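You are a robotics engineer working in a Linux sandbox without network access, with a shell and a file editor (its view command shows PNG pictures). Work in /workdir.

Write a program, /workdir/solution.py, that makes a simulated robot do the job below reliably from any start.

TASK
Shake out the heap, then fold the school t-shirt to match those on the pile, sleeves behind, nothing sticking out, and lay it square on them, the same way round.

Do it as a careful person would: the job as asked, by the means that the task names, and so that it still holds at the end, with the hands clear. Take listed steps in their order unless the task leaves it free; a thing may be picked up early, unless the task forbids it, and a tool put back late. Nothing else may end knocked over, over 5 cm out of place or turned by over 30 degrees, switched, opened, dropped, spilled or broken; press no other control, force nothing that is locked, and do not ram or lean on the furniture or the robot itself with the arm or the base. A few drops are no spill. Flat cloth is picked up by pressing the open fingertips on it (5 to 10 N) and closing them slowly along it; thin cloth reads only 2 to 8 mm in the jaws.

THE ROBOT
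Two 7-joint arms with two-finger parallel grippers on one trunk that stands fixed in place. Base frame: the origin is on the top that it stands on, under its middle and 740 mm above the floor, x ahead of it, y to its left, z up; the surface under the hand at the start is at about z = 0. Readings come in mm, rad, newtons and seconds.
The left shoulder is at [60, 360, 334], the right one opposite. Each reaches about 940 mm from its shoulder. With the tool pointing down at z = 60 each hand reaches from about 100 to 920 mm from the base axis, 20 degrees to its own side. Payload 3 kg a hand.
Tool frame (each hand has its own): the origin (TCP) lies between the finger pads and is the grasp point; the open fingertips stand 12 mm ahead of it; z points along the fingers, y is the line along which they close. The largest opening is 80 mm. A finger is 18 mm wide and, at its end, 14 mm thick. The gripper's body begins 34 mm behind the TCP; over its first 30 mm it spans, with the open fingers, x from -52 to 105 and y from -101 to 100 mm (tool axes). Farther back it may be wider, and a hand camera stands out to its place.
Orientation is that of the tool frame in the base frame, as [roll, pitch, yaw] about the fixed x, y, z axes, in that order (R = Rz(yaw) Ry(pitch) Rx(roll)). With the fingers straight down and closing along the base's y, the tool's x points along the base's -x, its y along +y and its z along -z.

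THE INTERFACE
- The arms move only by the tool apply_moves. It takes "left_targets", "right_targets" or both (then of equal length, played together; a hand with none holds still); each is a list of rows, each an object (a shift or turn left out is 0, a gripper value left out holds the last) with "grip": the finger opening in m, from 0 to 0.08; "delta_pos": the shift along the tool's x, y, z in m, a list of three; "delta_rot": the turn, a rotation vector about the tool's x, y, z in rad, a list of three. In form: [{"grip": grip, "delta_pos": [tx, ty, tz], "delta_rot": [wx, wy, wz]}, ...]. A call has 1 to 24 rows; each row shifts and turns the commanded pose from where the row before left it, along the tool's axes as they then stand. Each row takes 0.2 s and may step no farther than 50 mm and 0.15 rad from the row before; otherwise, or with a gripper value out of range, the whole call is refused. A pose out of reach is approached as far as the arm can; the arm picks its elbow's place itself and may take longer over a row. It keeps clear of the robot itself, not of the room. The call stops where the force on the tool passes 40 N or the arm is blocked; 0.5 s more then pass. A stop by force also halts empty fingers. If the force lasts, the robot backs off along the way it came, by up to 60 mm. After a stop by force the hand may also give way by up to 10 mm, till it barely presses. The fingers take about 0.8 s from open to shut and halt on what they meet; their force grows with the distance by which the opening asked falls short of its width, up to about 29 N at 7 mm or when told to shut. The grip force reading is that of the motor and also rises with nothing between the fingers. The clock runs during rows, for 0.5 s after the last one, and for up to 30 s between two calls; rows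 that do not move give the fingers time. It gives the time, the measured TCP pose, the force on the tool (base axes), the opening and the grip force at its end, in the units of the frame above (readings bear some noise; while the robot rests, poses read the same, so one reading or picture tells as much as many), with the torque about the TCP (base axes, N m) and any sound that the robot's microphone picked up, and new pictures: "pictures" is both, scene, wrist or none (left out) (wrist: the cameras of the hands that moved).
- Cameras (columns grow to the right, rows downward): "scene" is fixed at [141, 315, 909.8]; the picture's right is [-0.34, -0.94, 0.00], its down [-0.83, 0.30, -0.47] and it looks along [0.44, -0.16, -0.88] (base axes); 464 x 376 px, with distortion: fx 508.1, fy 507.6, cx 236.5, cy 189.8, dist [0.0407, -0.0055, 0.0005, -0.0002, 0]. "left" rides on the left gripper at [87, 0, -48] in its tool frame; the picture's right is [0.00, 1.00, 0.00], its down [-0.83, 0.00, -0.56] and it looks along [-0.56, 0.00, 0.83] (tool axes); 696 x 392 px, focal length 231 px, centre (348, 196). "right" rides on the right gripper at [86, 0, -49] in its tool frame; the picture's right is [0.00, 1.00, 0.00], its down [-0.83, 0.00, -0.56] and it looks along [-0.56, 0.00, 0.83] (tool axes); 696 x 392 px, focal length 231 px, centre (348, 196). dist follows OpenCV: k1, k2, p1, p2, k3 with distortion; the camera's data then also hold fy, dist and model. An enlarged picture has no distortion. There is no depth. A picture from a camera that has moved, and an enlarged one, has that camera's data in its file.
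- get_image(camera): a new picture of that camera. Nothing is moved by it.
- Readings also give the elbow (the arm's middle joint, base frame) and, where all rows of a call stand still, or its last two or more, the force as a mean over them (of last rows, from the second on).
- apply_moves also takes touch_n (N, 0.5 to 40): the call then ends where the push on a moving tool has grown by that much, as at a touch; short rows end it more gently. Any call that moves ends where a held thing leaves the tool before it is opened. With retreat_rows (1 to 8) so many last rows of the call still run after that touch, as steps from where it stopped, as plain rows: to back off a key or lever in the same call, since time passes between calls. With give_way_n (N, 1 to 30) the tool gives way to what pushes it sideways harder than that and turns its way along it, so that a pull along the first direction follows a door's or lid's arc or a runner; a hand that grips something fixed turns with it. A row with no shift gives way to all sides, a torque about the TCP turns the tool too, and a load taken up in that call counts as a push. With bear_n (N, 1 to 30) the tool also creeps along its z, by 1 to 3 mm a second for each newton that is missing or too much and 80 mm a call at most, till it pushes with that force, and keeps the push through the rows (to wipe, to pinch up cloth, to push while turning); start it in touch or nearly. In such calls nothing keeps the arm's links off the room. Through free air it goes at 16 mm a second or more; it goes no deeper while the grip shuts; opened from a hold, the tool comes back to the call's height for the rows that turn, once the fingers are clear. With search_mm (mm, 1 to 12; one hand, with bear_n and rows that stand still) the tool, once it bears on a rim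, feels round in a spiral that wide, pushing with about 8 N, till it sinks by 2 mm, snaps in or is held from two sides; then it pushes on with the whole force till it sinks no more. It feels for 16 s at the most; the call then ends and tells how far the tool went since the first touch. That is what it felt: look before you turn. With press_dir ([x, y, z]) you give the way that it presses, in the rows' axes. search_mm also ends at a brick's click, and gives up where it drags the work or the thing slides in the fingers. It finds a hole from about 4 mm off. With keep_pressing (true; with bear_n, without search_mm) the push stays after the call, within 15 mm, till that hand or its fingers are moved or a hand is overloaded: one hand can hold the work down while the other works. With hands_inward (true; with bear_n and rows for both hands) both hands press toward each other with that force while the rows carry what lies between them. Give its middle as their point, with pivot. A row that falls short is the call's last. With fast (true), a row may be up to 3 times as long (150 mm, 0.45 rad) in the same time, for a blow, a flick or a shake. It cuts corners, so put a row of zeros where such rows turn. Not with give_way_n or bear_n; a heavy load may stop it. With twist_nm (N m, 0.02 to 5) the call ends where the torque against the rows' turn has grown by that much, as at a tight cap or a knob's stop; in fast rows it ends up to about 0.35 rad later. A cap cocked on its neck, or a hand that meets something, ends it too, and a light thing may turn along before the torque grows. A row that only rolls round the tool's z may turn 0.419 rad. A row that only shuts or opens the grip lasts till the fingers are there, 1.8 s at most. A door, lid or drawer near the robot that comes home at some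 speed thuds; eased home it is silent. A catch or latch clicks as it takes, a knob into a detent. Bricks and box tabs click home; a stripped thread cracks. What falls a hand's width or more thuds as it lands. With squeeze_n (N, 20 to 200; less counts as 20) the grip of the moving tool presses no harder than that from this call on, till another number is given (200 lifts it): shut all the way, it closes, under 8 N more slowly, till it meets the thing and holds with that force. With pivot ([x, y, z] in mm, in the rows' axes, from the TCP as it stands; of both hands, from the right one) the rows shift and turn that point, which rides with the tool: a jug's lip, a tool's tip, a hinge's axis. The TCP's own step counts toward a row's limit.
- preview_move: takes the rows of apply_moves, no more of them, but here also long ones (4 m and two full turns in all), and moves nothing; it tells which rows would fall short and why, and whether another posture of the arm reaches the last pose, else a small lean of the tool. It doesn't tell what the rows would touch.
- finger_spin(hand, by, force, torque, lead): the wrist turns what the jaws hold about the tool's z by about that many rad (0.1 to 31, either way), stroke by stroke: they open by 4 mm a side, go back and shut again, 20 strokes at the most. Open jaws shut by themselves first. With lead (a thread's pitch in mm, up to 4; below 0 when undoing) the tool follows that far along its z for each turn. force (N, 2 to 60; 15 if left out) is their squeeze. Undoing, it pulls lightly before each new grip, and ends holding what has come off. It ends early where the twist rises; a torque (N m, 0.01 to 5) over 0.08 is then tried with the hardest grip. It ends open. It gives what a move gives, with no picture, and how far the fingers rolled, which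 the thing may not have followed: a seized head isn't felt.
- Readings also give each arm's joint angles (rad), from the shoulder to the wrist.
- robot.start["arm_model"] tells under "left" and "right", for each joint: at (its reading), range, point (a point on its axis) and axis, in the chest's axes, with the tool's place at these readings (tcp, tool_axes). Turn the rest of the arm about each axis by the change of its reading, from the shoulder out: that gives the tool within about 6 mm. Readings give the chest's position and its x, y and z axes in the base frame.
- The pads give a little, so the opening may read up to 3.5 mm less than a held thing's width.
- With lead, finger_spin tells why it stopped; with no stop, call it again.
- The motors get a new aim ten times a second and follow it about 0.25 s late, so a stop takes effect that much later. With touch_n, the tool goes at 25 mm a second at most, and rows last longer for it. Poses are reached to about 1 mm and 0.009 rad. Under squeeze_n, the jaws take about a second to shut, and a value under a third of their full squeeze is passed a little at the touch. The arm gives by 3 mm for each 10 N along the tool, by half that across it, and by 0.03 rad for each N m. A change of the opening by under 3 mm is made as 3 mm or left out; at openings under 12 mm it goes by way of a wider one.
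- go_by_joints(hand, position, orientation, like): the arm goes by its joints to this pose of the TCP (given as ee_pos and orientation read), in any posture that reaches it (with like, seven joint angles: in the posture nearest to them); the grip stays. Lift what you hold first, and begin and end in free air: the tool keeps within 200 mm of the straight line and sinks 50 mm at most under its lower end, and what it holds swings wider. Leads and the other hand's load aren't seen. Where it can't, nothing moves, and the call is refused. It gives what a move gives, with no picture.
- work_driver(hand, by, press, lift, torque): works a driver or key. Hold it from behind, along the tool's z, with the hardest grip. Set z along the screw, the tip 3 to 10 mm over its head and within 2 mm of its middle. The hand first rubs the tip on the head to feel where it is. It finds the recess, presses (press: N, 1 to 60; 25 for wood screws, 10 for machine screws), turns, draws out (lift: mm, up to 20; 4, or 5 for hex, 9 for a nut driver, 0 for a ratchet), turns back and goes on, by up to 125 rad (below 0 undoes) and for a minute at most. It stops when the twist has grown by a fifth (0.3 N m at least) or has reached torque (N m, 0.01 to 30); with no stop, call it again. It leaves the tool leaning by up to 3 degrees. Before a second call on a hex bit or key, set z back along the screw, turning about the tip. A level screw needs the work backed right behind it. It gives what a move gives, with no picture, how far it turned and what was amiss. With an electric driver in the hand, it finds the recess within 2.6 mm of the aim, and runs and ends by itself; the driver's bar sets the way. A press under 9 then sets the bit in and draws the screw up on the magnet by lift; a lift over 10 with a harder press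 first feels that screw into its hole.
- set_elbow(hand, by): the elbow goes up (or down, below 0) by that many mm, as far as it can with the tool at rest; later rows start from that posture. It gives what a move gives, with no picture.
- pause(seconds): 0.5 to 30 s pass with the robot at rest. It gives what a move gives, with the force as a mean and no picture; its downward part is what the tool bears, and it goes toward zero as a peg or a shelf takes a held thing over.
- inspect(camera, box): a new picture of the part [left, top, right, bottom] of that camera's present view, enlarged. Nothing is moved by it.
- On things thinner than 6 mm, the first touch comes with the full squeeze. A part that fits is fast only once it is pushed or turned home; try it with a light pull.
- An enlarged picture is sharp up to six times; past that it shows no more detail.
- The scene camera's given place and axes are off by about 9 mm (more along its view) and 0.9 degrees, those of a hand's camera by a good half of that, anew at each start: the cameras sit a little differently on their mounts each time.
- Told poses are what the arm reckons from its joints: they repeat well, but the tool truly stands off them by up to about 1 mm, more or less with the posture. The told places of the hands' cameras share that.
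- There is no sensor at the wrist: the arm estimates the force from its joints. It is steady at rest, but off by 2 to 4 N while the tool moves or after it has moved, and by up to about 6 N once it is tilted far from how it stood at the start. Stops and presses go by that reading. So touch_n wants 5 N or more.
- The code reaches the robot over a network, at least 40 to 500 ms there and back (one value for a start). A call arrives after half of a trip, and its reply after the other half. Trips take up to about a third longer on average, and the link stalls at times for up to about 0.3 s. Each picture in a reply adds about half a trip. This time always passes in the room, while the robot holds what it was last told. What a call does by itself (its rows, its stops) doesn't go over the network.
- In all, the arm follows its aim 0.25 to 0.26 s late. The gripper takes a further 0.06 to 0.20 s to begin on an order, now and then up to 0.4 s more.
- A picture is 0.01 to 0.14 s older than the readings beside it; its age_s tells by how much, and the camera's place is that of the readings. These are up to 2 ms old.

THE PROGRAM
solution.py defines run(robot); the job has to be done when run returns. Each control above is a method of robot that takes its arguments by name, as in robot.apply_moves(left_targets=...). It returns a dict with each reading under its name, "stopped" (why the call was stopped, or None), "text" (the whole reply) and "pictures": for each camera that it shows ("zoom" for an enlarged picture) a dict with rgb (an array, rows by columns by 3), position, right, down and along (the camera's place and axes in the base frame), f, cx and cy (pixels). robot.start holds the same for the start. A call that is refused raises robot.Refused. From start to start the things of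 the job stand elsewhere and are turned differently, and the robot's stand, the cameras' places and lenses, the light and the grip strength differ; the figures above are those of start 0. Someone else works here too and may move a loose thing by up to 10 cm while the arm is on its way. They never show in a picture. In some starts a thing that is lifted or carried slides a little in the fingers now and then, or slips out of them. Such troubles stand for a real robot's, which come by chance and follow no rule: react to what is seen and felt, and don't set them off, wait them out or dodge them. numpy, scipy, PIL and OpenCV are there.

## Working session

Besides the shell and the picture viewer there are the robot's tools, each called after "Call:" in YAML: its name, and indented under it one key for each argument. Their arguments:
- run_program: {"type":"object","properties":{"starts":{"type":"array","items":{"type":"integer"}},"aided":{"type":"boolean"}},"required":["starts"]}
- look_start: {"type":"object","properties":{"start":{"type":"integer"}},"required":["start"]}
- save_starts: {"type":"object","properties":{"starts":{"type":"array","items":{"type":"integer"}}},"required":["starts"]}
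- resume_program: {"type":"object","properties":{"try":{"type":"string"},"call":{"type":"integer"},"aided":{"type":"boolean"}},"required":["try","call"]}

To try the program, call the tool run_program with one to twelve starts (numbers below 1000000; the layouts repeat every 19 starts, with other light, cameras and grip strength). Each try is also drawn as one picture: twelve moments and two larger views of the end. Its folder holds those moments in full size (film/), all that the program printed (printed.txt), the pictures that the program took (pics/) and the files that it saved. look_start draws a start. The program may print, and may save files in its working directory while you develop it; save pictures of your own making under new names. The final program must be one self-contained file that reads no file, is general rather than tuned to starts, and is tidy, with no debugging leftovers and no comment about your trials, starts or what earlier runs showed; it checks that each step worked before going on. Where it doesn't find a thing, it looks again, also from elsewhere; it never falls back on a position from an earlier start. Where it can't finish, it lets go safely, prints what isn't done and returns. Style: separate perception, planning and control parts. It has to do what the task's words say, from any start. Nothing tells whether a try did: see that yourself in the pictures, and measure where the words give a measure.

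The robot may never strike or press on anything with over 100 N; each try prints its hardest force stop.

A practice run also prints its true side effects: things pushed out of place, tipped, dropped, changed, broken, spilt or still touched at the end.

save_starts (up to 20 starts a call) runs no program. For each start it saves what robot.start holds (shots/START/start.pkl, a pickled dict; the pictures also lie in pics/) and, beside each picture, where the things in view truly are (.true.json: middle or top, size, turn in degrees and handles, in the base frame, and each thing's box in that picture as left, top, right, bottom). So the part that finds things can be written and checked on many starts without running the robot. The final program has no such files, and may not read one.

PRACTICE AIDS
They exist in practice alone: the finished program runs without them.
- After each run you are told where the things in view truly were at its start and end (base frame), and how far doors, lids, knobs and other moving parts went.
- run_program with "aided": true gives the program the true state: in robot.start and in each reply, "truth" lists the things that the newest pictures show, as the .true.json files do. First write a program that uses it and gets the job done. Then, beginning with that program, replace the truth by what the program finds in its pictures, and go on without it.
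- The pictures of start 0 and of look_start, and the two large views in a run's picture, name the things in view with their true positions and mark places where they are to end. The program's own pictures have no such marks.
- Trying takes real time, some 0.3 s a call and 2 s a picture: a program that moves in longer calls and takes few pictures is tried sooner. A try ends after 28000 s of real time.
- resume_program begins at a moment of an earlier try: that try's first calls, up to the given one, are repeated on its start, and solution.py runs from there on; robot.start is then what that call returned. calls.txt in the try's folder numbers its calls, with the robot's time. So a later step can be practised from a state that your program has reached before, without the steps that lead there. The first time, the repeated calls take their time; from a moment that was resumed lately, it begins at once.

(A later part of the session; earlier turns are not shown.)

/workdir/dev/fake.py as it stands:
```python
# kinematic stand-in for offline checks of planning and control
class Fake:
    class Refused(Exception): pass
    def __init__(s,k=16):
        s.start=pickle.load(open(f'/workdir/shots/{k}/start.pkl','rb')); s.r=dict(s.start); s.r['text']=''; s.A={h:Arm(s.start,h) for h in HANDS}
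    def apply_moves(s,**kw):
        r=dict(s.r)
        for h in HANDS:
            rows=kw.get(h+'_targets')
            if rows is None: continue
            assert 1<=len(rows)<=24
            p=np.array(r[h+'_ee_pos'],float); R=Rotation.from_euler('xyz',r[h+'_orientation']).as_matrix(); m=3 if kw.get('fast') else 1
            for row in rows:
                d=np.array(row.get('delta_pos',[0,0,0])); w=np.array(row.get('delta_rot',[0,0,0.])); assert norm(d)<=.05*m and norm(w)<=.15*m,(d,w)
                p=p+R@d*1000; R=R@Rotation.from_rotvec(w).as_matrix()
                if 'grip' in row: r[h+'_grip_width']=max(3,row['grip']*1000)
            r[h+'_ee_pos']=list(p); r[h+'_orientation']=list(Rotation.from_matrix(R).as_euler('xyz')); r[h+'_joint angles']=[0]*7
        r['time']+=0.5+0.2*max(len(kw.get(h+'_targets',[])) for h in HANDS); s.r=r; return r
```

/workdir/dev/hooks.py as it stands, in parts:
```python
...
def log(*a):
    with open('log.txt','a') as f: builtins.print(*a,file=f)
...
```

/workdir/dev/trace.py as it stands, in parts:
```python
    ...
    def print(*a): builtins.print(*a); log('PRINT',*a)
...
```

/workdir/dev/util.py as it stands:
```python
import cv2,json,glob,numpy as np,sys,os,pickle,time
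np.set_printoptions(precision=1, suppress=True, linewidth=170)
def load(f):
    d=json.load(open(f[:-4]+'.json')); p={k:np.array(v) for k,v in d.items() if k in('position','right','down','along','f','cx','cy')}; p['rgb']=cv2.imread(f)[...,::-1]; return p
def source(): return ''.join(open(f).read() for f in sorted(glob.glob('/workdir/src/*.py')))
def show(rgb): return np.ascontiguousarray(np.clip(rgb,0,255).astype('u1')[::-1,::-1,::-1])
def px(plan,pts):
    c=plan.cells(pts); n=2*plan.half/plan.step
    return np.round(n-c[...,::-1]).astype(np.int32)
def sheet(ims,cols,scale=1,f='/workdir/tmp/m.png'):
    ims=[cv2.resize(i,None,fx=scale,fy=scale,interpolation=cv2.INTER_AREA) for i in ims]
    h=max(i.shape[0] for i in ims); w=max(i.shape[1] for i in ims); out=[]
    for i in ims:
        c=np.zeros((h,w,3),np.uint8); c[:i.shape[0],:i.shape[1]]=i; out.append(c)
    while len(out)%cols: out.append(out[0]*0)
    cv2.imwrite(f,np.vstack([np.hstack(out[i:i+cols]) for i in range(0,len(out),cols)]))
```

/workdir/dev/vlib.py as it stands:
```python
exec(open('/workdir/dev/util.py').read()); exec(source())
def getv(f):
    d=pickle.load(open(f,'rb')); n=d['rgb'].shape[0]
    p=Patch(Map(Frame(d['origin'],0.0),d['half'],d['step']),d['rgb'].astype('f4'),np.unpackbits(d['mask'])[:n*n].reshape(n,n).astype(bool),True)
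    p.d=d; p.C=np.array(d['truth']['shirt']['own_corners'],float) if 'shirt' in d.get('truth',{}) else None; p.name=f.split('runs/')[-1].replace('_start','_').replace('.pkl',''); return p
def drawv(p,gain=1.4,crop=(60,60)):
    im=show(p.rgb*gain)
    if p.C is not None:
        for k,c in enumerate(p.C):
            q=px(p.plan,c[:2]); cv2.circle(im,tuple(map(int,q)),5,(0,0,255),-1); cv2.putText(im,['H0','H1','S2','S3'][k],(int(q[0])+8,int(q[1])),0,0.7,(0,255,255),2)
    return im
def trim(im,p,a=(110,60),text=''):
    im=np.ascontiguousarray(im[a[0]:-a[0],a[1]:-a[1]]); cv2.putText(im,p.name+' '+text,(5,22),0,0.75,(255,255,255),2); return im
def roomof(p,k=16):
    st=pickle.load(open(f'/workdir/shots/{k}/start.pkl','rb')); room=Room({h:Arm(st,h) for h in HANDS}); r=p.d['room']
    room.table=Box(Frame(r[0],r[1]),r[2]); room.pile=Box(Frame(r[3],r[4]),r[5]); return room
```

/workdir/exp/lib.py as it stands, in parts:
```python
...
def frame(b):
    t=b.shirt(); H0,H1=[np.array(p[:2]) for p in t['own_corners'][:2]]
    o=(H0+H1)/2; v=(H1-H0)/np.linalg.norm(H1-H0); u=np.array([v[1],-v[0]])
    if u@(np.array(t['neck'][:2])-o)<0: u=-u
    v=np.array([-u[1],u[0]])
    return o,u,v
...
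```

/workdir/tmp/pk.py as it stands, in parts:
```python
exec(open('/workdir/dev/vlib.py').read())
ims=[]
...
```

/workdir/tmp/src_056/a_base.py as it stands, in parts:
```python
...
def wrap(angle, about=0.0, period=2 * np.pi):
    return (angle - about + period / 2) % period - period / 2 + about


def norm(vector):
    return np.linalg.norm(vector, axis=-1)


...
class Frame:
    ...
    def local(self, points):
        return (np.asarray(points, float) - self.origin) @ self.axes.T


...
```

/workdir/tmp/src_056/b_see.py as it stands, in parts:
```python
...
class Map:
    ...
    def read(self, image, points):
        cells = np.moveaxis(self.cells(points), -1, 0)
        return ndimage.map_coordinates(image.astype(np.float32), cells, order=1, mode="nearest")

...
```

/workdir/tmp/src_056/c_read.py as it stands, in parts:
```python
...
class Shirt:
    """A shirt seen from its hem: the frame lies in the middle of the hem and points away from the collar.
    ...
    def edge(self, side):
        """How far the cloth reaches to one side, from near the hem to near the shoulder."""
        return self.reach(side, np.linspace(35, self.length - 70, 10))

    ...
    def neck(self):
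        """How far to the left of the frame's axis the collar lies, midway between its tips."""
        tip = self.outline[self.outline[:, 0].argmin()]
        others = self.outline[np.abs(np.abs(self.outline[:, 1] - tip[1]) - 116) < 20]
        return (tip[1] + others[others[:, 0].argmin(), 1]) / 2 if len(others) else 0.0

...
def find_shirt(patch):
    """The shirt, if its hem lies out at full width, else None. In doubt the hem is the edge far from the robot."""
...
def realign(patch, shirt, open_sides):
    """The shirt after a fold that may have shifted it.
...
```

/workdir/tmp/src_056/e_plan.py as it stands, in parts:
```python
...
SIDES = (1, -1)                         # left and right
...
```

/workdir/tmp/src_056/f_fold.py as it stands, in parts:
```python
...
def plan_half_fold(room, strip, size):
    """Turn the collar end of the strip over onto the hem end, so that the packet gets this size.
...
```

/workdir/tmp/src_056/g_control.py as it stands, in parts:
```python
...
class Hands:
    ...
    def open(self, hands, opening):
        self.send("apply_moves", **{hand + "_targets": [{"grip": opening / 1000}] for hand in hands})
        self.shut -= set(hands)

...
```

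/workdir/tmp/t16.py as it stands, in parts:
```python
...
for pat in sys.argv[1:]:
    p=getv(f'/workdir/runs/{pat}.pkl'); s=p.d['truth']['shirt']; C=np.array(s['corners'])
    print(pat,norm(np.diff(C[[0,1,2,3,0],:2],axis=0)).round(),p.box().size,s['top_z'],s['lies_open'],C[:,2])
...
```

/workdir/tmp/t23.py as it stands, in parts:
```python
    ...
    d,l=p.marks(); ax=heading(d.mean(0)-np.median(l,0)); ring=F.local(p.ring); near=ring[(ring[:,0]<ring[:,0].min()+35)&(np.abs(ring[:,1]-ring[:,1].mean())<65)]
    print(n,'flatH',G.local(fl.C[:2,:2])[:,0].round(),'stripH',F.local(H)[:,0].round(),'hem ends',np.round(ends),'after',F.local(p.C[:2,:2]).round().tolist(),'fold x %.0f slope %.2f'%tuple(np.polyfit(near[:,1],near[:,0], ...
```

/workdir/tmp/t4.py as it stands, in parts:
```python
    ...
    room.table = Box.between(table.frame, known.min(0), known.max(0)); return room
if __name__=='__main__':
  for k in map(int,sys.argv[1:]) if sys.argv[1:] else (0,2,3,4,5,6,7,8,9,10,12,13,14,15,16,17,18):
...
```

```bash
cd /workdir; cat tmp/pk.py; cat > tmp/seq.py <<'E'
# rows of: flat, side1, strip, packet, pile for each start
exec(open('/workdir/dev/vlib.py').read())
ims=[]
for pat in sys.argv[2:]:
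  for d in sorted(glob.glob(f'/workdir/runs/{pat}')):
    vs=[getv(f) for f in sorted(glob.glob(d+'/v*.pkl'))]
    idx=[i for i,p in enumerate(vs) if p.d['kind']=='look' and p.d['steps'][-2:]==['flat','fold']]
    for i in idx:
        row=[p for p in vs[i-1:i+3] if p.d['kind']=='look']
        for j,p in enumerate(row):
            im=show(p.rgb*1.25); n=im.shape[0]//2; w=(240,200,130,130)[j]
            im=np.ascontiguousarray(im[n-240:n+240,n-w:n+w]); cv2.putText(im,p.name[4:] if j else p.name,(4,18),0,0.65,(0,0,0),2); row[j]=im
        im=np.concatenate(row,1); ims.append(np.pad(im,((0,0),(0,1400-im.shape[1]),(0,0))))
sheet(ims,2,float(sys.argv[1]))
E
python tmp/seq.py 0.62 056_start10[3457] 056_start89 056_start90; cp tmp/m.png tmp/m1.png;  python tmp/seq.py 0.62 056_start9[124578]
```

```text
exec(open('/workdir/dev/vlib.py').read())
ims=[]
for n in sys.argv[3:]:
    p=getv(f'/workdir/runs/{n}.pkl'); q=find_packet(p); im=show(p.rgb*1.25); c=im.shape[0]//2
    if q: cv2.polylines(im,[px(p.plan,q.box.corners())],True,(0,0,255),1); t=p.d['truth']['shirt']; print(n,q.box.frame.origin,round(q.box.frame.angle,2),q.box.size,'exc %.0f'%q.excess,'disc',q.disc,'fill %.2f'%(p.area/q.box.size.prod()),'top',t['top_z'],'own',q.box.frame.local(np.array(t['own_corners'])[:,:2]).round().tolist(),'neck',q.box.frame.local(t['neck'][:2]).round())
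    im=np.ascontiguousarray(im[c-150:c+150,c-130:c+130]); cv2.putText(im,p.name,(4,16),0,0.55,(0,0,0),2); ims.append(im)
sheet(ims,int(sys.argv[1]),float(sys.argv[2]))
```

View /workdir/tmp/m1.png

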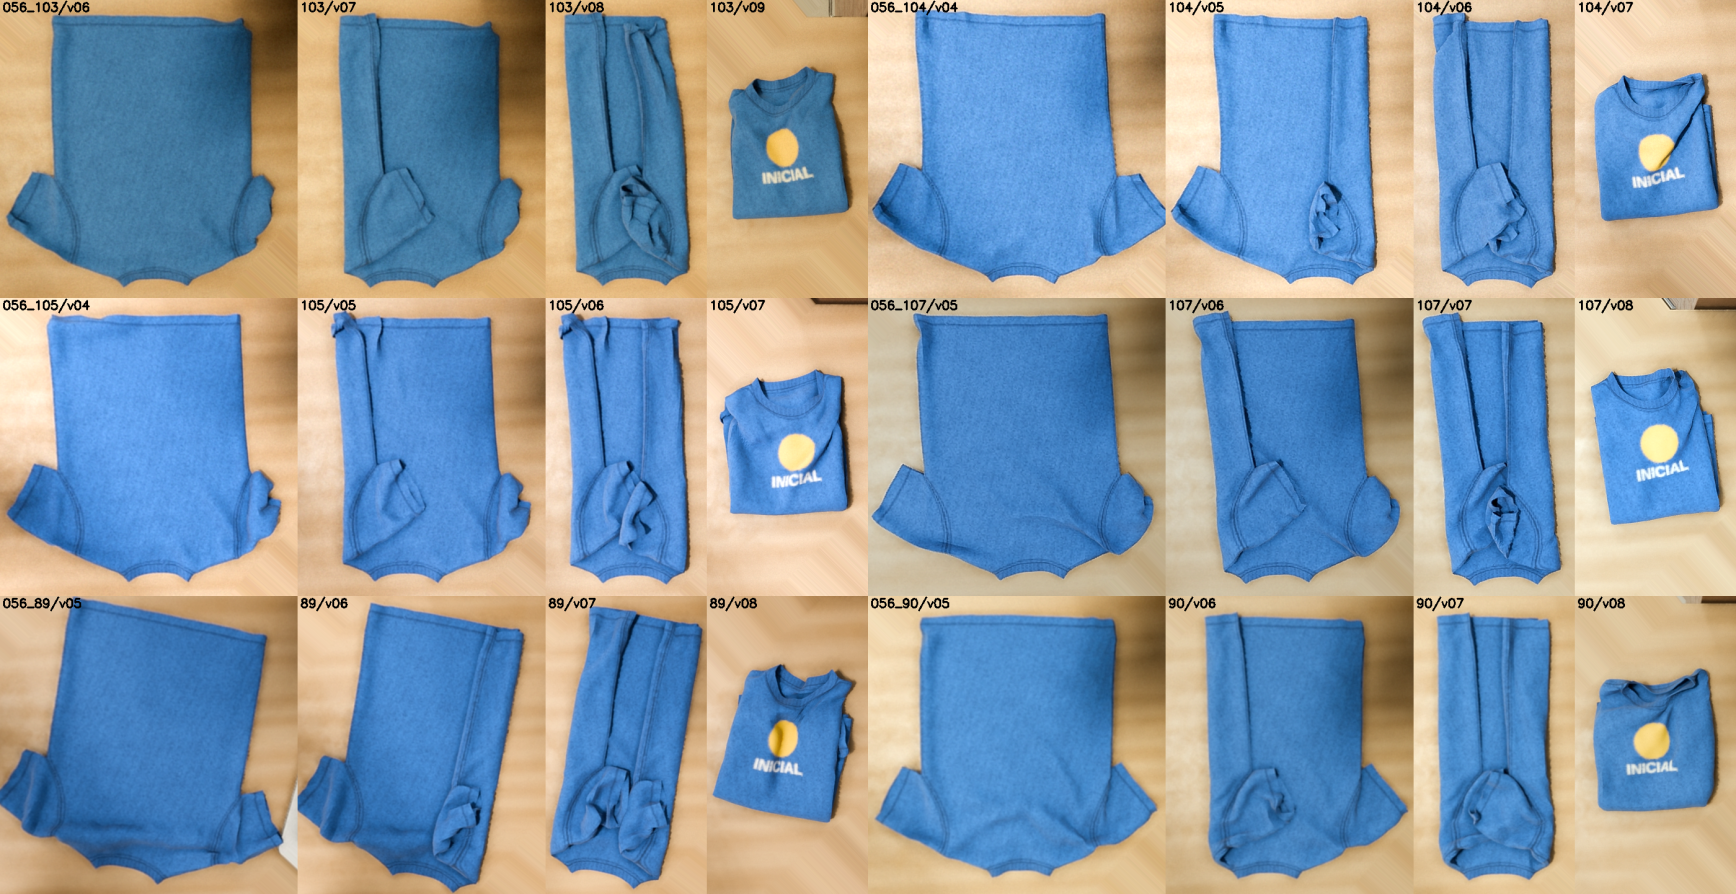

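View /workdir/tmp/m.png

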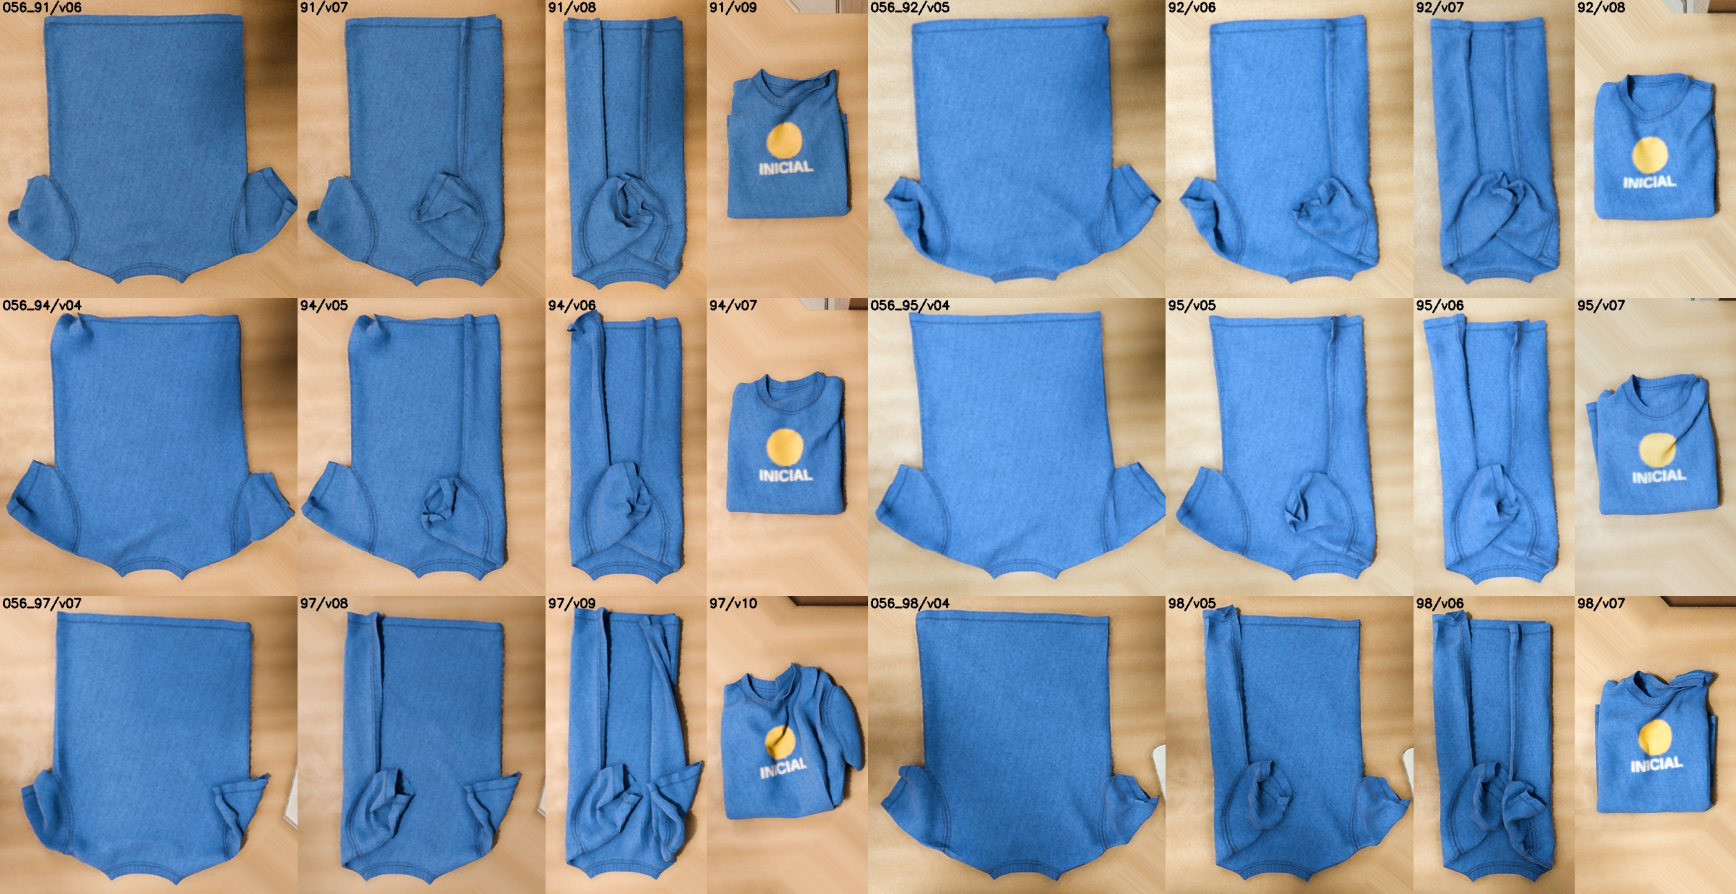

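```bash
cd /workdir; for s in 98 91 104 95 92 94 90; do echo == $s; n=$(grep -n "plan_half_fold" runs/056_start$s/log.txt | tail -1 | cut -d: -f1); sed -n "$n,+16p" runs/056_start$s/log.txt | grep -vE "every row|LOOK|shirt" | cut -c1-200 | head -11; done; python tmp/pk.py 4 1.6 056_start98/v07 056_start91/v09 056_start104/v07 056_start95/v07 056_start92/v08 056_start94/v07 056_start90/v08 056_start89/v08 > /dev/null
```

```text
== 98
   plan_half_fold 0.3s (-15, {'left': [[227.0, 130.0], [512.0, 139.0]], 'right': [[223.0, -18.0], [525.0, -8.0]]}, 'drag', np.int64(96), 'fold', -184)
#86 apply  t=196/760 l:[206 135  93] F[-1 -1  2] w41.4 q[-0.1 -0.3  1.3  2.9  0.6  0.6 -1.1] r:[202 -15  94] F[1 1 1] w42.0 q 
#87 apply  t=197/761 l:[206 135 180] F[-1 -1  0] w41.4 q[ 0.2 -0.7  1.   2.9  0.6  1.1 -1.2] 
#88 go_by ['hand'] t=199/765 l:[207 135 181] F[-1 -2  1] w41.4 q 
#89 apply  t=200/766 l:[206 135  93] F[-2 -2  2] w41.4 q r:[203 -14  93] F[0 0 2] w42.0 q 
#90 apply  t=201/770 l:[206 135  24] F[-1  1  2] w41.4 q r:[202 -13  23] F[1 1 1] w42.0 q 
#91 apply ['bear_n'] t=204/790 l:[227 131  18] F[-2 -1  6] w1.7 q r:[223 -16  18] F[-1  0  6] w3.9 q 
#92 apply  t=205/796 l:[227 131  24] F[-1  1 -1] w1.7 q 
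#93 apply  t=206/807 l:[227 131  24] F[-1  1 -1] w41.7 q 
#94 apply  t=207/817 l:[227 132 100] F[-2  0  0] w41.7 q 
#95 apply  t=208/825 l:[215 132  24] F[0 0 2] w41.7 q 
== 91
   plan_half_fold 0.3s (-15, {'left': [[225.0, 117.0], [522.0, 124.0]], 'right': [[223.0, -27.0], [532.0, -20.0]]}, 'drag', np.int64(96), 'fold', -192)
#110 apply  t=245/828 l:[203 123  93] F[ 1 -2 -2] w42.0 q r:[201 -21  93] F[ 0 -1  2] w42.0 q 
#111 apply  t=246/832 l:[205 122  23] F[-2 -2  0] w42.0 q r:[202 -22  24] F[0 0 2] w42.0 q 
#112 apply ['bear_n'] t=249/850 l:[226 118  18] F[-1  0  5] w3.6 q r:[223 -27  18] F[0 0 4] w0.2 q 
#113 apply  t=250/854 r:[223 -27  24] F[-1  0  2] w0.0 q 
#114 apply  t=251/859 r:[223 -26  25] F[-2 -2  2] w42.5 q 
#115 apply  t=253/865 r:[223 -27 100] F[-1  1  3] w42.5 q 
#116 apply  t=254/870 r:[210 -24  24] F[1 0 2] w42.5 q 
#117 apply ['bear_n'] t=256/885 r:[230 -28  20] F[-1  0  5] w4.3 q 
   PREVIEW True {'left': [276.83, 118.17, 184.74, -1.82, -0.1, -0.08], 'right': [278.63, -26.04, 189.64, 1.32, -0.11, 0.07]}
   SWEEP {'left': 40, 'right': 40}
== 104
   plan_half_fold 0.3s (-3, {'left': [[253.0, 134.0], [538.0, 144.0]], 'right': [[248.0, -15.0], [553.0, -5.0]]}, 'drag', np.int64(96), 'fold', -186)
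#83 apply  t=243/831 l:[232 139  94] F[-1  0  3] w42.1 q r:[228 -12  92] F[1 0 0] w42.1 q[-0.6  0.8  1.3  2.7 -1.7  0.6  0.9] 
#84 apply  t=244/832 r:[229 -12 180] F[2 0 0] w42.1 q[-0.9  0.8  1.8  2.8 -1.3  0.8  0.7] 
#85 go_by ['hand'] t=249/836 r:[229 -12 180] F[1 0 1] w42.1 q 
#86 apply  t=250/837 l:[233 139  92] F[1 0 2] w42.1 q r:[227 -10  93] F[ 2 -1  1] w42.1 q 
#87 apply  t=252/840 l:[233 140  24] F[-1 -1  1] w42.1 q r:[227 -11  23] F[1 0 0] w42.1 q 
#88 apply ['bear_n'] t=255/857 l:[254 136  17] F[ 0 -2  7] w2.3 q r:[248 -14  17] F[0 0 5] w4.3 q 
   PREVIEW True {'left': [299.98, 135.85, 179.84, -1.81, -0.09, -0.09], 'right': [302.31, -13.42, 188.25, 1.33, -0.1, 0.08]}
   SWEEP {'left': 52, 'right': 40}
#90 apply  t=261/893 l:[538 145  34] F[0 2 0] w2.0 q r:[553  -6  34] F[1 0 0] w4.3 q 
#91 apply  t=263/902 l:[538 145  35] F[0 2 0] w30.0 q r:[553  -6  34] F[ 1 -1  0] w30.0 q 
== 95
   plan_half_fold 0.3s (-9, {'left': [[245.0, 116.0], [535.0, 136.0]], 'right': [[244.0, -36.0], [556.0, -15.0]]}, 'drag', np.int64(84), 'fold', -183)
#82 apply  t=194/525 l:[224 121  93] F[0 0 3] w41.9 q r:[225 -31  93] F[2 1 1] w41.9 q 
#83 apply  t=196/555 l:[224 120  24] F[0 1 1] w41.9 q r:[223 -31  24] F[1 2 1] w41.9 q 
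#84 apply ['bear_n'] t=198/575 l:[245 117  18] F[-2  0  4] w2.0 q r:[245 -33  18] F[-3  0  6] w5.9 q 
#85 apply  t=199/580 l:[245 118  24] F[-1  0  1] w1.7 q 
#86 apply  t=201/588 l:[245 118  24] F[0 0 1] w41.9 q 
#87 apply  t=202/616 l:[244 117  99] F[-1  0  0] w41.9 q 
#88 apply  t=203/671 l:[233 119  24] F[1 1 1] w41.9 q 
#89 apply ['bear_n'] t=206/718 l:[253 116  18] F[-3  1  7] w4.3 q 
   PREVIEW True {'left': [301.37, 120.23, 177.67, -1.77, -0.1, -0.09], 'right': [308.77, -31.26, 185.91, 1.37, -0.1, 0.09]}
   SWEEP {'left': 52, 'right': 25}
== 92
   plan_half_fold 0.3s (-6, {'left': [[255.0, 101.0], [555.0, 118.0]], 'right': [[259.0, -57.0], [570.0, -40.0]]}, 'drag', np.int64(84), 'fold', -182)
#100 apply  t=258/818 l:[234 106  93] F[0 0 1] w41.7 q r:[237 -52  94] F[0 0 1] w41.5 q 
#101 apply  t=260/822 l:[235 105  23] F[2 0 1] w41.7 q r:[238 -53  24] F[-1  0  1] w41.5 q 
#102 apply ['bear_n'] t=263/838 l:[256 103  17] F[0 0 7] w3.8 q r:[258 -55  18] F[-3  0  5] w4.2 q 
   PREVIEW True {'left': [315.25, 104.53, 181.52, -1.78, -0.1, -0.09], 'right': [322.85, -53.51, 185.74, 1.36, -0.09, 0.09]}
   SWEEP {'left': 52, 'right': 40}
#104 apply  t=268/868 l:[556 119  34] F[0 0 1] w3.6 q r:[570 -41  32] F[-1  0  1] w4.2 q 
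#105 apply  t=270/877 l:[556 118  33] F[ 1 -1  0] w29.6 q r:[570 -40  32] F[-1  0  0] w30.2 q 
#106 apply  t=272/886 l:[606 121 123] F[1 0 1] w29.6 q r:[608 -37 123] F[-1 -1 -2] w30.2 q 
#107 apply  t=278/889 l:[371 591 419] F[2 1 0] w79.8 q r:[509  32 436] F[ 0 -2  0] w80.0 q 
#108 apply  t=279/890 l:[350 604 423] F[1 0 0] w79.8 q r:[503  35 440] F[-1  0  0] w80.0 q 
== 94
   plan_half_fold 0.2s (-7, {'left': [[257.0, 118.0], [566.0, 119.0]], 'right': [[251.0, -28.0], [573.0, -27.0]]}, 'drag', np.int64(72), 'fold', -183)
#86 apply  t=217/754 l:[237 124  93] F[1 1 0] w42.2 q r:[230 -23  95] F[-1  1  2] w42.2 q 
#87 apply  t=219/758 l:[237 124  24] F[ 0  0 -1] w42.2 q r:[231 -23  24] F[-2 -1 -1] w42.2 q 
#88 apply ['bear_n'] t=222/778 l:[257 120  17] F[-2  1  8] w3.4 q r:[252 -26  18] F[-3  2  8] w5.4 q 
   PREVIEW True {'left': [327.97, 118.22, 180.33, -1.84, -0.09, -0.1], 'right': [326.95, -27.76, 184.89, 1.3, -0.1, 0.08]}
   SWEEP {'left': 40, 'right': 40}
#90 apply  t=227/823 l:[567 120  34] F[ 1  1 -1] w3.4 q r:[573 -27  32] F[-1  0  1] w4.8 q 
#91 apply  t=228/834 l:[566 120  34] F[1 1 0] w30.3 q r:[573 -27  33] F[-1  0  1] w29.6 q 
#92 apply  t=230/845 l:[607 119 123] F[ 0  1 -2] w30.3 q r:[613 -27 123] F[-2  1  1] w29.6 q 
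#93 apply  t=236/849 l:[392 581 414] F[ 2  0 -2] w79.9 q r:[497  28 433] F[-1 -1  0] w79.9 q 
#94 apply  t=237/851 l:[350 604 419] F[ 2  0 -1] w79.9 q r:[484  33 440] F[-1  1 -1] w79.9 q 
== 90
   plan_half_fold 0.3s (-5, {'left': [[257.0, 112.0], [553.0, 112.0]], 'right': [[253.0, -37.0], [558.0, -36.0]]}, 'drag', np.int64(84), 'fold', -184)
#99 apply  t=256/843 l:[238 118  92] F[0 0 1] w41.4 q r:[233 -32  93] F[-2 -2 -1] w42.0 q 
#100 apply  t=257/846 l:[237 118  24] F[0 1 2] w41.4 q r:[233 -32  24] F[ 0 -2 -1] w42.0 q 
#101 apply ['bear_n'] t=260/862 l:[257 113  18] F[-1  1  6] w3.8 q r:[254 -35  18] F[ 0 -2  6] w4.4 q 
   PREVIEW True {'left': [315.76, 111.96, 179.78, -1.84, -0.09, -0.09], 'right': [314.94, -36.68, 183.1, 1.3, -0.1, 0.08]}
   SWEEP {'left': 52, 'right': 40}
#103 apply  t=266/895 l:[554 115  34] F[2 1 2] w3.6 q r:[558 -38  35] F[ 1 -1  1] w4.4 q 
#104 apply  t=272/929 l:[553 113  34] F[1 0 1] w29.6 q r:[558 -38  34] F[ 1 -1  0] w30.2 q 
#105 apply  t=274/939 l:[606 113 123] F[3 1 2] w29.6 q r:[598 -36 123] F[ 0 -1 -2] w30.2 q 
#106 apply  t=279/944 l:[391 581 413] F[ 2  2 -1] w80.0 q r:[510  34 432] F[-2  0  0] w80.0 q 
#107 apply  t=280/945 l:[348 604 419] F[0 1 1] w80.0 q r:[501  40 440] F[-1 -1  0] w80.0 q 
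```

View /workdir/tmp/m.png

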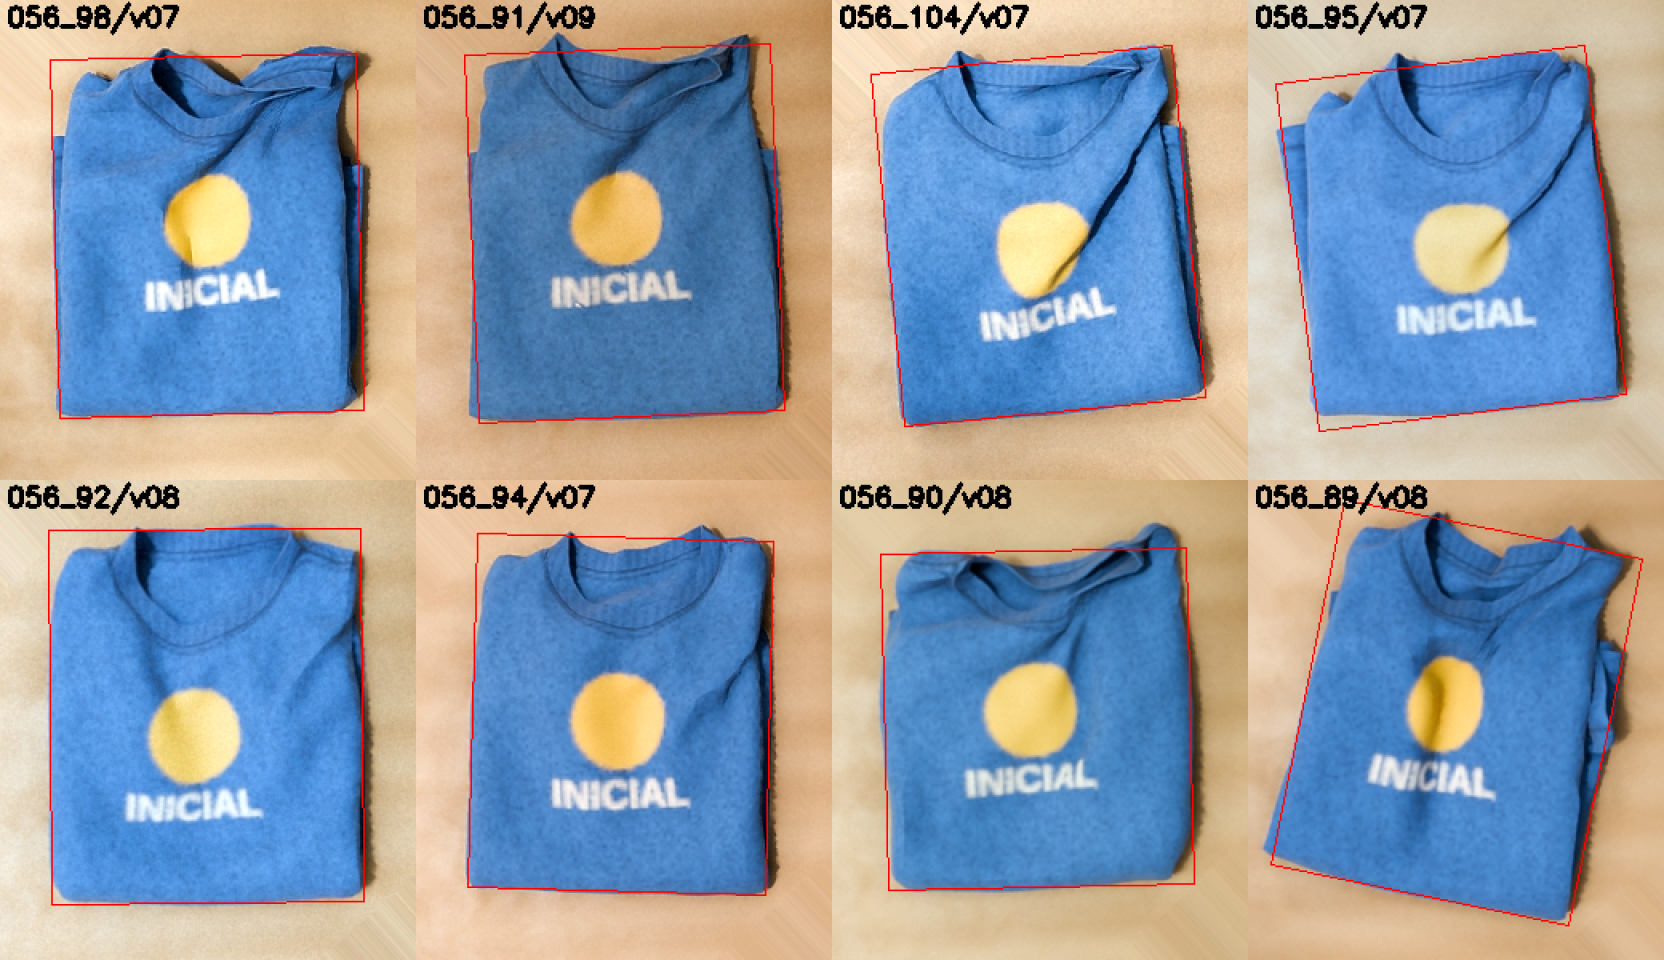

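```bash
cd /workdir; cat tmp/ed.py; cat tmp/dry.py; cat > tmp/hf.py <<'E'
exec(open('/workdir/dev/vlib.py').read())
def strips(pats):
  for pat in pats:
   for d in sorted(glob.glob(f'/workdir/runs/{pat}')):
    vs=[getv(f) for f in sorted(glob.glob(d+'/v*.pkl'))]
    for i,p in enumerate(vs):
        if p.d['kind']=='look' and p.d['steps'][-3:]==['flat','fold','fold']:
            s=find_shirt(vs[i-2]); s1=Shirt(vs[i-1],s.hem,s.width); s1=realign(vs[i-1],s1,[q for q in SIDES if np.median(s1.edge(q))>128])
            yield p,roomof(p),realign(p,Shirt(p,s1.hem,s.width),[]),vs[i+1] if i+1<len(vs) else None
if __name__=='__main__':
  for p,room,s,nx in strips(sys.argv[1:]):
    r=plan_half_fold(room,s,np.array([223,187.]))
    if not r: print(p.name,None); continue
    print(p.name,'merit',round(r[0]),'drag',r[2],'ang %.2f'%s.hem.angle,*[f"| {h[0]} {s.hem.local(k[2,:2])+[s.length,0]} off {wrap(k[2,3]-s.hem.angle-np.pi/2,0,np.pi):.2f} ls {np.round(k[2,4:],2).tolist()} sw {norm(k[-2,:2]-k[-3,:2]):.0f} {np.round(k[-3,4:],2).tolist()}" for h,k in r[1].items()],'neck %.0f'%s.neck())
E
python tmp/hf.py '056_*' '055_*'
```

```text
def sub(f,a,b,n=1):
    f='/workdir/src/'+f; s=open(f).read(); assert s.count(a)>=1,(f,a); open(f,'w').write(s.replace(a,b) if n==0 else s.replace(a,b,n))
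def cut(f,a,b,new):
    f='/workdir/src/'+f; s=open(f).read(); i=s.index(a); j=s.index(b,i) if b else len(s); open(f,'w').write(s[:i]+new+s[j:])
exec(open('/workdir/tmp/t4.py').read().split("if __name__")[0]); exec(open('/workdir/dev/fake.py').read())
def ap(s,**kw):
    r=_ap(s,**kw); r['stopped']=None; return r
_ap=Fake.apply_moves; Fake.apply_moves=ap
Fake.preview_move=lambda s,**k:{'text':''}
Fake.pause=lambda s,**k:s.r
import functools
PL={}
for n in sys.argv[1:]:
    n,_,pre=n.partition(':')
    p=getv(f'/workdir/runs/{n}.pkl'); k=int(n.split('start')[1].split('/')[0]); job=Job(Fake(k%19)); room=getroom(k); job.room.table,job.room.pile=room.table,room.pile
    job.size=np.array([223,188.]); job.steps=list(p.d['steps']); job.place=PL.get(k) or PL.setdefault(k,folding_place(job.room,job.size)); job.look=lambda z=0:p; job.measure_pile=lambda:None; job.hands.straighten=lambda:None
    if pre: q=getv(f'/workdir/runs/{n[:-3]}{pre}.pkl'); job.folding=find_shirt(q)
    t=time.time(); n0=len(job.steps)
    try: job.step()
    except Trouble as e: print('TROUBLE',e)
    print(n,job.steps[n0-1:],'cpu %.1f sim %.0f'%(time.time()-t,job.hands.reading['time']),flush=True)
056_103/v08 merit -15 drag 100 ang 0.08 | l [53.  76.8] off -0.27 ls [0.16, 0.21] sw 52 [-0.28, 0.03] | r [ 41.3 -70.2] off -0.27 ls [-0.26, 0.04] sw 25 [-0.28, -0.02] neck 5
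056_104/v06 merit -4 drag 84 ang 0.03 | l [52.6 74.4] off -0.27 ls [0.12, 0.24] sw 52 [-0.28, -0.01] | r [ 41.7 -74.9] off -0.27 ls [-0.26, 0.03] sw 40 [-0.28, -0.03] neck -1
056_105/v06 merit -1 drag 84 ang 0.04 | l [55.8 80. ] off -0.27 ls [0.12, 0.23] sw 52 [-0.28, -0.0] | r [ 40.2 -74.1] off -0.27 ls [-0.26, 0.03] sw 40 [-0.28, -0.03] neck -4
056_107/v07 merit -3 drag 96 ang 0.08 | l [48.8 69.5] off 0.27 ls [-0.26, 0.02] sw 52 [-0.28, 0.06] | r [ 41.8 -72.3] off 0.27 ls [0.12, -0.23] sw 40 [-0.28, 0.01] neck 0
056_89/v07 merit 6 drag 84 ang -0.17 | l [50.9 75.9] off -0.27 ls [0.1, 0.25] sw 52 [-0.28, -0.02] | r [ 42.5 -74.5] off -0.27 ls [-0.26, -0.06] sw 52 [-0.09, 0.1] neck 0
056_90/v07 merit -8 drag 84 ang 0.00 | l [47.2 72.1] off -0.27 ls [0.12, 0.24] sw 40 [-0.28, -0.0] | r [ 42.9 -76.5] off -0.27 ls [-0.26, 0.03] sw 40 [-0.28, -0.03] neck -10
056_91/v08 merit -9 drag 96 ang 0.02 | l [43.8 74.5] off -0.27 ls [0.14, 0.22] sw 52 [-0.28, 0.01] | r [ 37.6 -69.7] off -0.27 ls [-0.26, 0.01] sw 40 [-0.28, -0.03] neck -4
056_92/v07 merit -2 drag 84 ang 0.06 | l [48.6 79.4] off -0.27 ls [0.14, 0.22] sw 52 [-0.28, 0.01] | r [ 43.2 -78.8] off -0.27 ls [-0.26, 0.05] sw 40 [-0.28, -0.01] neck 5
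056_94/v06 merit -6 drag 72 ang 0.00 | l [48.6 73.6] off -0.27 ls [0.12, 0.24] sw 40 [-0.28, -0.01] | r [ 42.7 -72.4] off -0.27 ls [-0.26, 0.03] sw 40 [-0.28, -0.03] neck 1
056_95/v06 merit -7 drag 84 ang 0.07 | l [52.5 76.6] off -0.27 ls [0.14, 0.22] sw 52 [-0.28, 0.01] | r [ 41.9 -75. ] off -0.27 ls [-0.26, 0.04] sw 40 [-0.28, -0.02] neck -7
056_97/v09 merit 1 drag 96 ang 0.04 | l [44.6 80. ] off -0.27 ls [0.16, 0.21] sw 52 [-0.28, 0.01] | r [ 50.6 -69.6] off -0.27 ls [-0.26, 0.02] sw 52 [-0.28, -0.04] neck 14
056_98/v06 merit -14 drag 96 ang 0.03 | l [48.6 72.5] off -0.27 ls [0.14, 0.23] sw 52 [-0.28, 0.0] | r [ 40.  -75.7] off -0.27 ls [-0.26, 0.01] sw 25 [-0.28, -0.04] neck -8
055_76/v07 merit -2 drag 72 ang -0.01 | l [50.1 80. ] off -0.27 ls [0.12, 0.24] sw 52 [-0.28, -0.01] | r [ 44.2 -80. ] off -0.27 ls [-0.26, 0.03] sw 40 [-0.28, -0.02] neck -2
055_79/v06 merit -9 drag 96 ang 0.09 | l [43.1 69.3] off -0.27 ls [0.16, 0.21] sw 52 [-0.28, 0.01] | r [ 38.9 -70.5] off -0.27 ls [-0.26, 0.02] sw 40 [-0.28, -0.03] neck -1
055_80/v08 merit 2 drag 72 ang -0.15 | l [42.8 77.6] off -0.27 ls [0.12, 0.23] sw 40 [-0.28, -0.02] | r [ 43.3 -76.3] off -0.27 ls [-0.26, -0.06] sw 52 [-0.08, 0.1] neck 3
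055_81/v06 merit 2 drag 72 ang 0.08 | l [54.2 79.9] off -0.27 ls [0.15, 0.22] sw 52 [-0.06, -0.11] | r [ 39.4 -77.2] off -0.27 ls [-0.26, 0.04] sw 40 [-0.28, -0.01] neck 1
055_82/v06 merit -2 drag 72 ang -0.02 | l [51.6 80. ] off -0.27 ls [0.13, 0.23] sw 52 [-0.28, -0.0] | r [ 41.8 -80. ] off -0.27 ls [-0.26, 0.02] sw 40 [-0.28, -0.02] neck -6
055_83/v07 merit 6 drag 84 ang -0.10 | l [52.8 76.9] off -0.27 ls [0.12, 0.24] sw 52 [-0.28, -0.01] | r [ 42.3 -74. ] off -0.27 ls [-0.26, -0.03] sw 52 [-0.28, -0.06] neck -1
055_84/v08 None
055_85/v06 merit -8 drag 72 ang 0.00 | l [46.3 73.5] off -0.27 ls [0.13, 0.23] sw 52 [-0.28, 0.0] | r [ 32.  -60.5] off -0.27 ls [-0.26, 0.01] sw 25 [-0.28, -0.02] neck -6
055_86/v09 merit -1 drag 72 ang -0.02 | l [45.6 74.3] off -0.27 ls [0.11, 0.24] sw 52 [-0.28, -0.02] | r [ 34.5 -67.8] off -0.27 ls [-0.26, 0.01] sw 40 [-0.28, -0.04] neck -3
055_88/v08 None
055_93/v06 None
```

```bash
cd /workdir; python - <<'E'
exec(open('/workdir/dev/vlib.py').read())
import re,ast
for d in sorted(glob.glob('runs/05[3456]_start*')):
    try: L=open(d+'/log.txt').read().split('\n')
    except: continue
    i=[k for k,l in enumerate(L) if 'plan_lay_on_pile' in l]
    if not i or not any('ONPILE' in l for l in L): continue
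    p=getv(sorted(glob.glob(d+'/v*.pkl'))[-1]); room=roomof(p)
    w=[l for l in L[i[0]:] if 'PREVIEW True' in l]
    if not w: continue
    w=ast.literal_eval(w[0].split('True')[1].strip())
    print(p.name,int(d.split('start')[1])%19,'heel',room.pile.frame.local(w['left'][:2]).round(),'\n',*[l for l in L if 'HANGING' in l or 'ONPILE' in l][-2:],sep=' ')
E
```

```text
053_44/v09 6 heel [-97.  75.] 
    HANGING H0[-96  38 247] H1[-90 -34 222] S2[-100  -43  187] S3[-97  25 165] N[-78 -13 235] C[-112   -1  158] top 259.0    ONPILE H0[63 45 63] H1[ 36 -40  57] S2[ -4 -45  58] S3[-19  27  64] N[84 -6 51] C[-31   2  63] top 87.0
053_50/v09 12 heel [-100.   74.] 
    HANGING H0[-88  29 240] H1[  9 116  51] S2[-99 -17 114] S3[-110   35  199] N[-78  -5 242] C[-100   13  152] top 266.0    ONPILE H0[66 19 56] H1[  5 103  24] S2[-61 -35  64] S3[13 29 62] N[117 -12  52] C[-16   9  64] top 98.0
054_61/v11 4 heel [-95.  73.] 
    HANGING H0[-72  41 279] H1[-83 -43 258] S2[-104  -54  200] S3[-114   65  195] N[-72   3 294] C[-107    5  189] top 305.0    ONPILE H0[113  32  68] H1[ 95 -47  60] S2[ 27 -62  64] S3[18 69 59] N[125  14  51] C[12  4 63] top 89.0
054_64/v10 7 heel [-94.  75.] 
    HANGING H0[-84  54 256] H1[-96 -48 267] S2[-107  -55  184] S3[-118  -27  195] N[-71  -2 262] C[-113    4  191] top 298.0    ONPILE H0[125  50  51] H1[ 89 -54  70] S2[ 10 -60  63] S3[ 10 -30  71] N[116  -8  54] C[12  3 63] top 87.0
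055_76/v10 0 heel [-107.   85.] 
    HANGING H0[-99  25 265] H1[-111  -45  251] S2[-110  -73  199] S3[-117   46  191] N[-84 -12 243] C[-125   -2  186] top 276.0    ONPILE H0[62 14 58] H1[ 57 -48  61] S2[  5 -83  58] S3[-10  49  58] N[112 -14  51] C[-15  -4  63] top 85.0
055_79/v09 3 heel [-89.  71.] 
    HANGING H0[-72  48 246] H1[-53  97 143] S2[-52 -60 142] S3[-113   51  203] N[-107  -12  255] C[-96  14 179] top 289.0    ONPILE H0[96 38 59] H1[-8 92 49] S2[ 13 -41  51] S3[10 58 64] N[ 52 -18  88] C[-3 14 69] top 116.0
055_80/v11 4 heel [-104.   77.] 
    HANGING H0[-91  46 257] H1[-96 -40 246] S2[-120  -82  199] S3[-112   46  169] N[-79  10 244] C[-119    1  185] top 274.0    ONPILE H0[76 38 58] H1[ 68 -41  62] S2[  4 -94  63] S3[-9 49 63] N[121   6  48] C[-2 -1 63] top 88.0
055_81/v09 5 heel [-107.   68.] 
    HANGING H0[-108   38  256] H1[-7 53 63] S2[-108  -16  175] S3[-127   47  184] N[-98  -6 231] C[-118    5  168] top 274.0    ONPILE H0[62 38 56] H1[-9 56 53] S2[  9 -17  56] S3[ 7 54 70] N[118 -20  39] C[-4  6 63] top 96.0
055_82/v09 6 heel [-103.   75.] 
    HANGING H0[-104   47  248] H1[-105  -39  251] S2[-107  -44  252] S3[-133   21  199] N[-90 -11 232] C[-117    1  186] top 269.0    ONPILE H0[78 49 58] H1[ 72 -43  63] S2[ 75 -48  65] S3[21 20 69] N[122 -12  30] C[10  0 61] top 86.0
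055_83/v10 7 heel [-100.   67.] 
    HANGING H0[-95  24 250] H1[-107  -40  249] S2[-128  -64  203] S3[-101   15  192] N[-85  -2 246] C[-123   -6  185] top 280.0    ONPILE H0[71 24 60] H1[ 61 -42  64] S2[  5 -61  68] S3[ 8 18 57] N[103  -3  51] C[-8 -3 64] top 89.0
055_85/v09 9 heel [-98.  71.] 
    HANGING H0[-76  45 237] H1[-84 -35 229] S2[-107  -52  161] S3[-106  -21  157] N[-48   3 232] C[-110   -2  172] top 267.0    ONPILE H0[73 37 59] H1[ 58 -40  61] S2[-25 -56  63] S3[-31 -21  63] N[85  4 51] C[-18  -3  65] top 99.0
055_88/v11 12 heel [-104.   68.] 
    HANGING H0[-104   33  256] H1[-108  -34  247] S2[-103  -10  208] S3[-113  -41  203] N[-94  -4 230] C[-117    0  182] top 269.0    ONPILE H0[70 30 57] H1[ 56 -38  59] S2[ 70 -29  56] S3[ 75 -48  59] N[139 -16   2] C[31 -4 58] top 82.0
055_93/v09 17 heel [-80.  73.] 
    HANGING H0[-64  41 246] H1[-82 -56 241] S2[-88  12 188] S3[-94  31 171] N[-59 -22 250] C[-94  -4 178] top 274.0    ONPILE H0[91 35 60] H1[ 62 -60  62] S2[17 11 70] S3[32 45 66] N[124  -8  42] C[ 9 -5 64] top 94.0
056_104/v09 9 heel [-103.   73.] 
    HANGING H0[-98  38 253] H1[-106  -41  252] S2[-99   6 228] S3[-117   50  182] N[-80  -5 244] C[-121   -3  188] top 274.0    ONPILE H0[85 55 60] H1[ 66 -46  66] S2[48  6 54] S3[ 6 63 66] N[126  -2  39] C[ 7 -1 64] top 88.0
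056_105/v09 10 heel [-102.   74.] 
    HANGING H0[-99  74 246] H1[-106  -49  250] S2[-121  -27  233] S3[-132  -27  203] N[-95 -26 238] C[-119  -10  187] top 276.0    ONPILE H0[69 76 72] H1[ 63 -53  60] S2[ 42 -27  57] S3[ -3 -28  64] N[ 76 -54  51] C[ -8 -12  64] top 96.0
056_107/v10 12 heel [-111.   71.] 
    HANGING H0[-114   26  248] H1[19 54 51] S2[-84 -17 186] S3[-116  -22  182] N[-91   5 253] C[-108   18  168] top 288.0    ONPILE H0[57 27 55] H1[15 55 51] S2[ 25 -14  60] S3[-17 -10  70] N[104  -4  51] C[-15  17  66] top 102.0
056_89/v10 13 heel [-80.  72.] 
    HANGING H0[-87  25 265] H1[-92 -41 251] S2[-107 -107  219] S3[-84  59 193] N[-58  -1 241] C[-98  -6 193] top 281.0    ONPILE H0[75 20 60] H1[ 54 -41  58] S2[  13 -110   69] S3[ 4 64 60] N[ 93 -15  52] C[-3 -7 64] top 92.0
056_90/v10 14 heel [-97.  72.] 
    HANGING H0[-86  26 238] H1[-106  -22  239] S2[-106   -7  207] S3[-127  -12  182] N[-89 -14 240] C[-114  -10  183] top 269.0    ONPILE H0[65 22 58] H1[ 47 -24  73] S2[20 -3 61] S3[-18  -9  71] N[ 87 -17  51] C[-11  -6  66] top 97.0
056_94/v09 18 heel [-103.   71.] 
    HANGING H0[-98  40 244] H1[-103  -35  259] S2[-121   21  247] S3[-119   41  199] N[-89 -11 226] C[-117    5  193] top 270.0    ONPILE H0[68 38 66] H1[ 63 -32  75] S2[32 19 79] S3[-4 37 58] N[76 -9 51] C[-6  3 65] top 96.0
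056_97/v12 2 heel [-111.   88.] 
    HANGING H0[ 27 165   9] H1[65 36 51] S2[-106  -70  225] S3[-91  91 170] N[-79  37 237] C[-84  38 145] top 281.0    ONPILE H0[ 27 166  10] H1[65 36 51] S2[ 35 -91  54] S3[-16  71  62] N[72 37 51] C[-22  36  57] top 94.0
```

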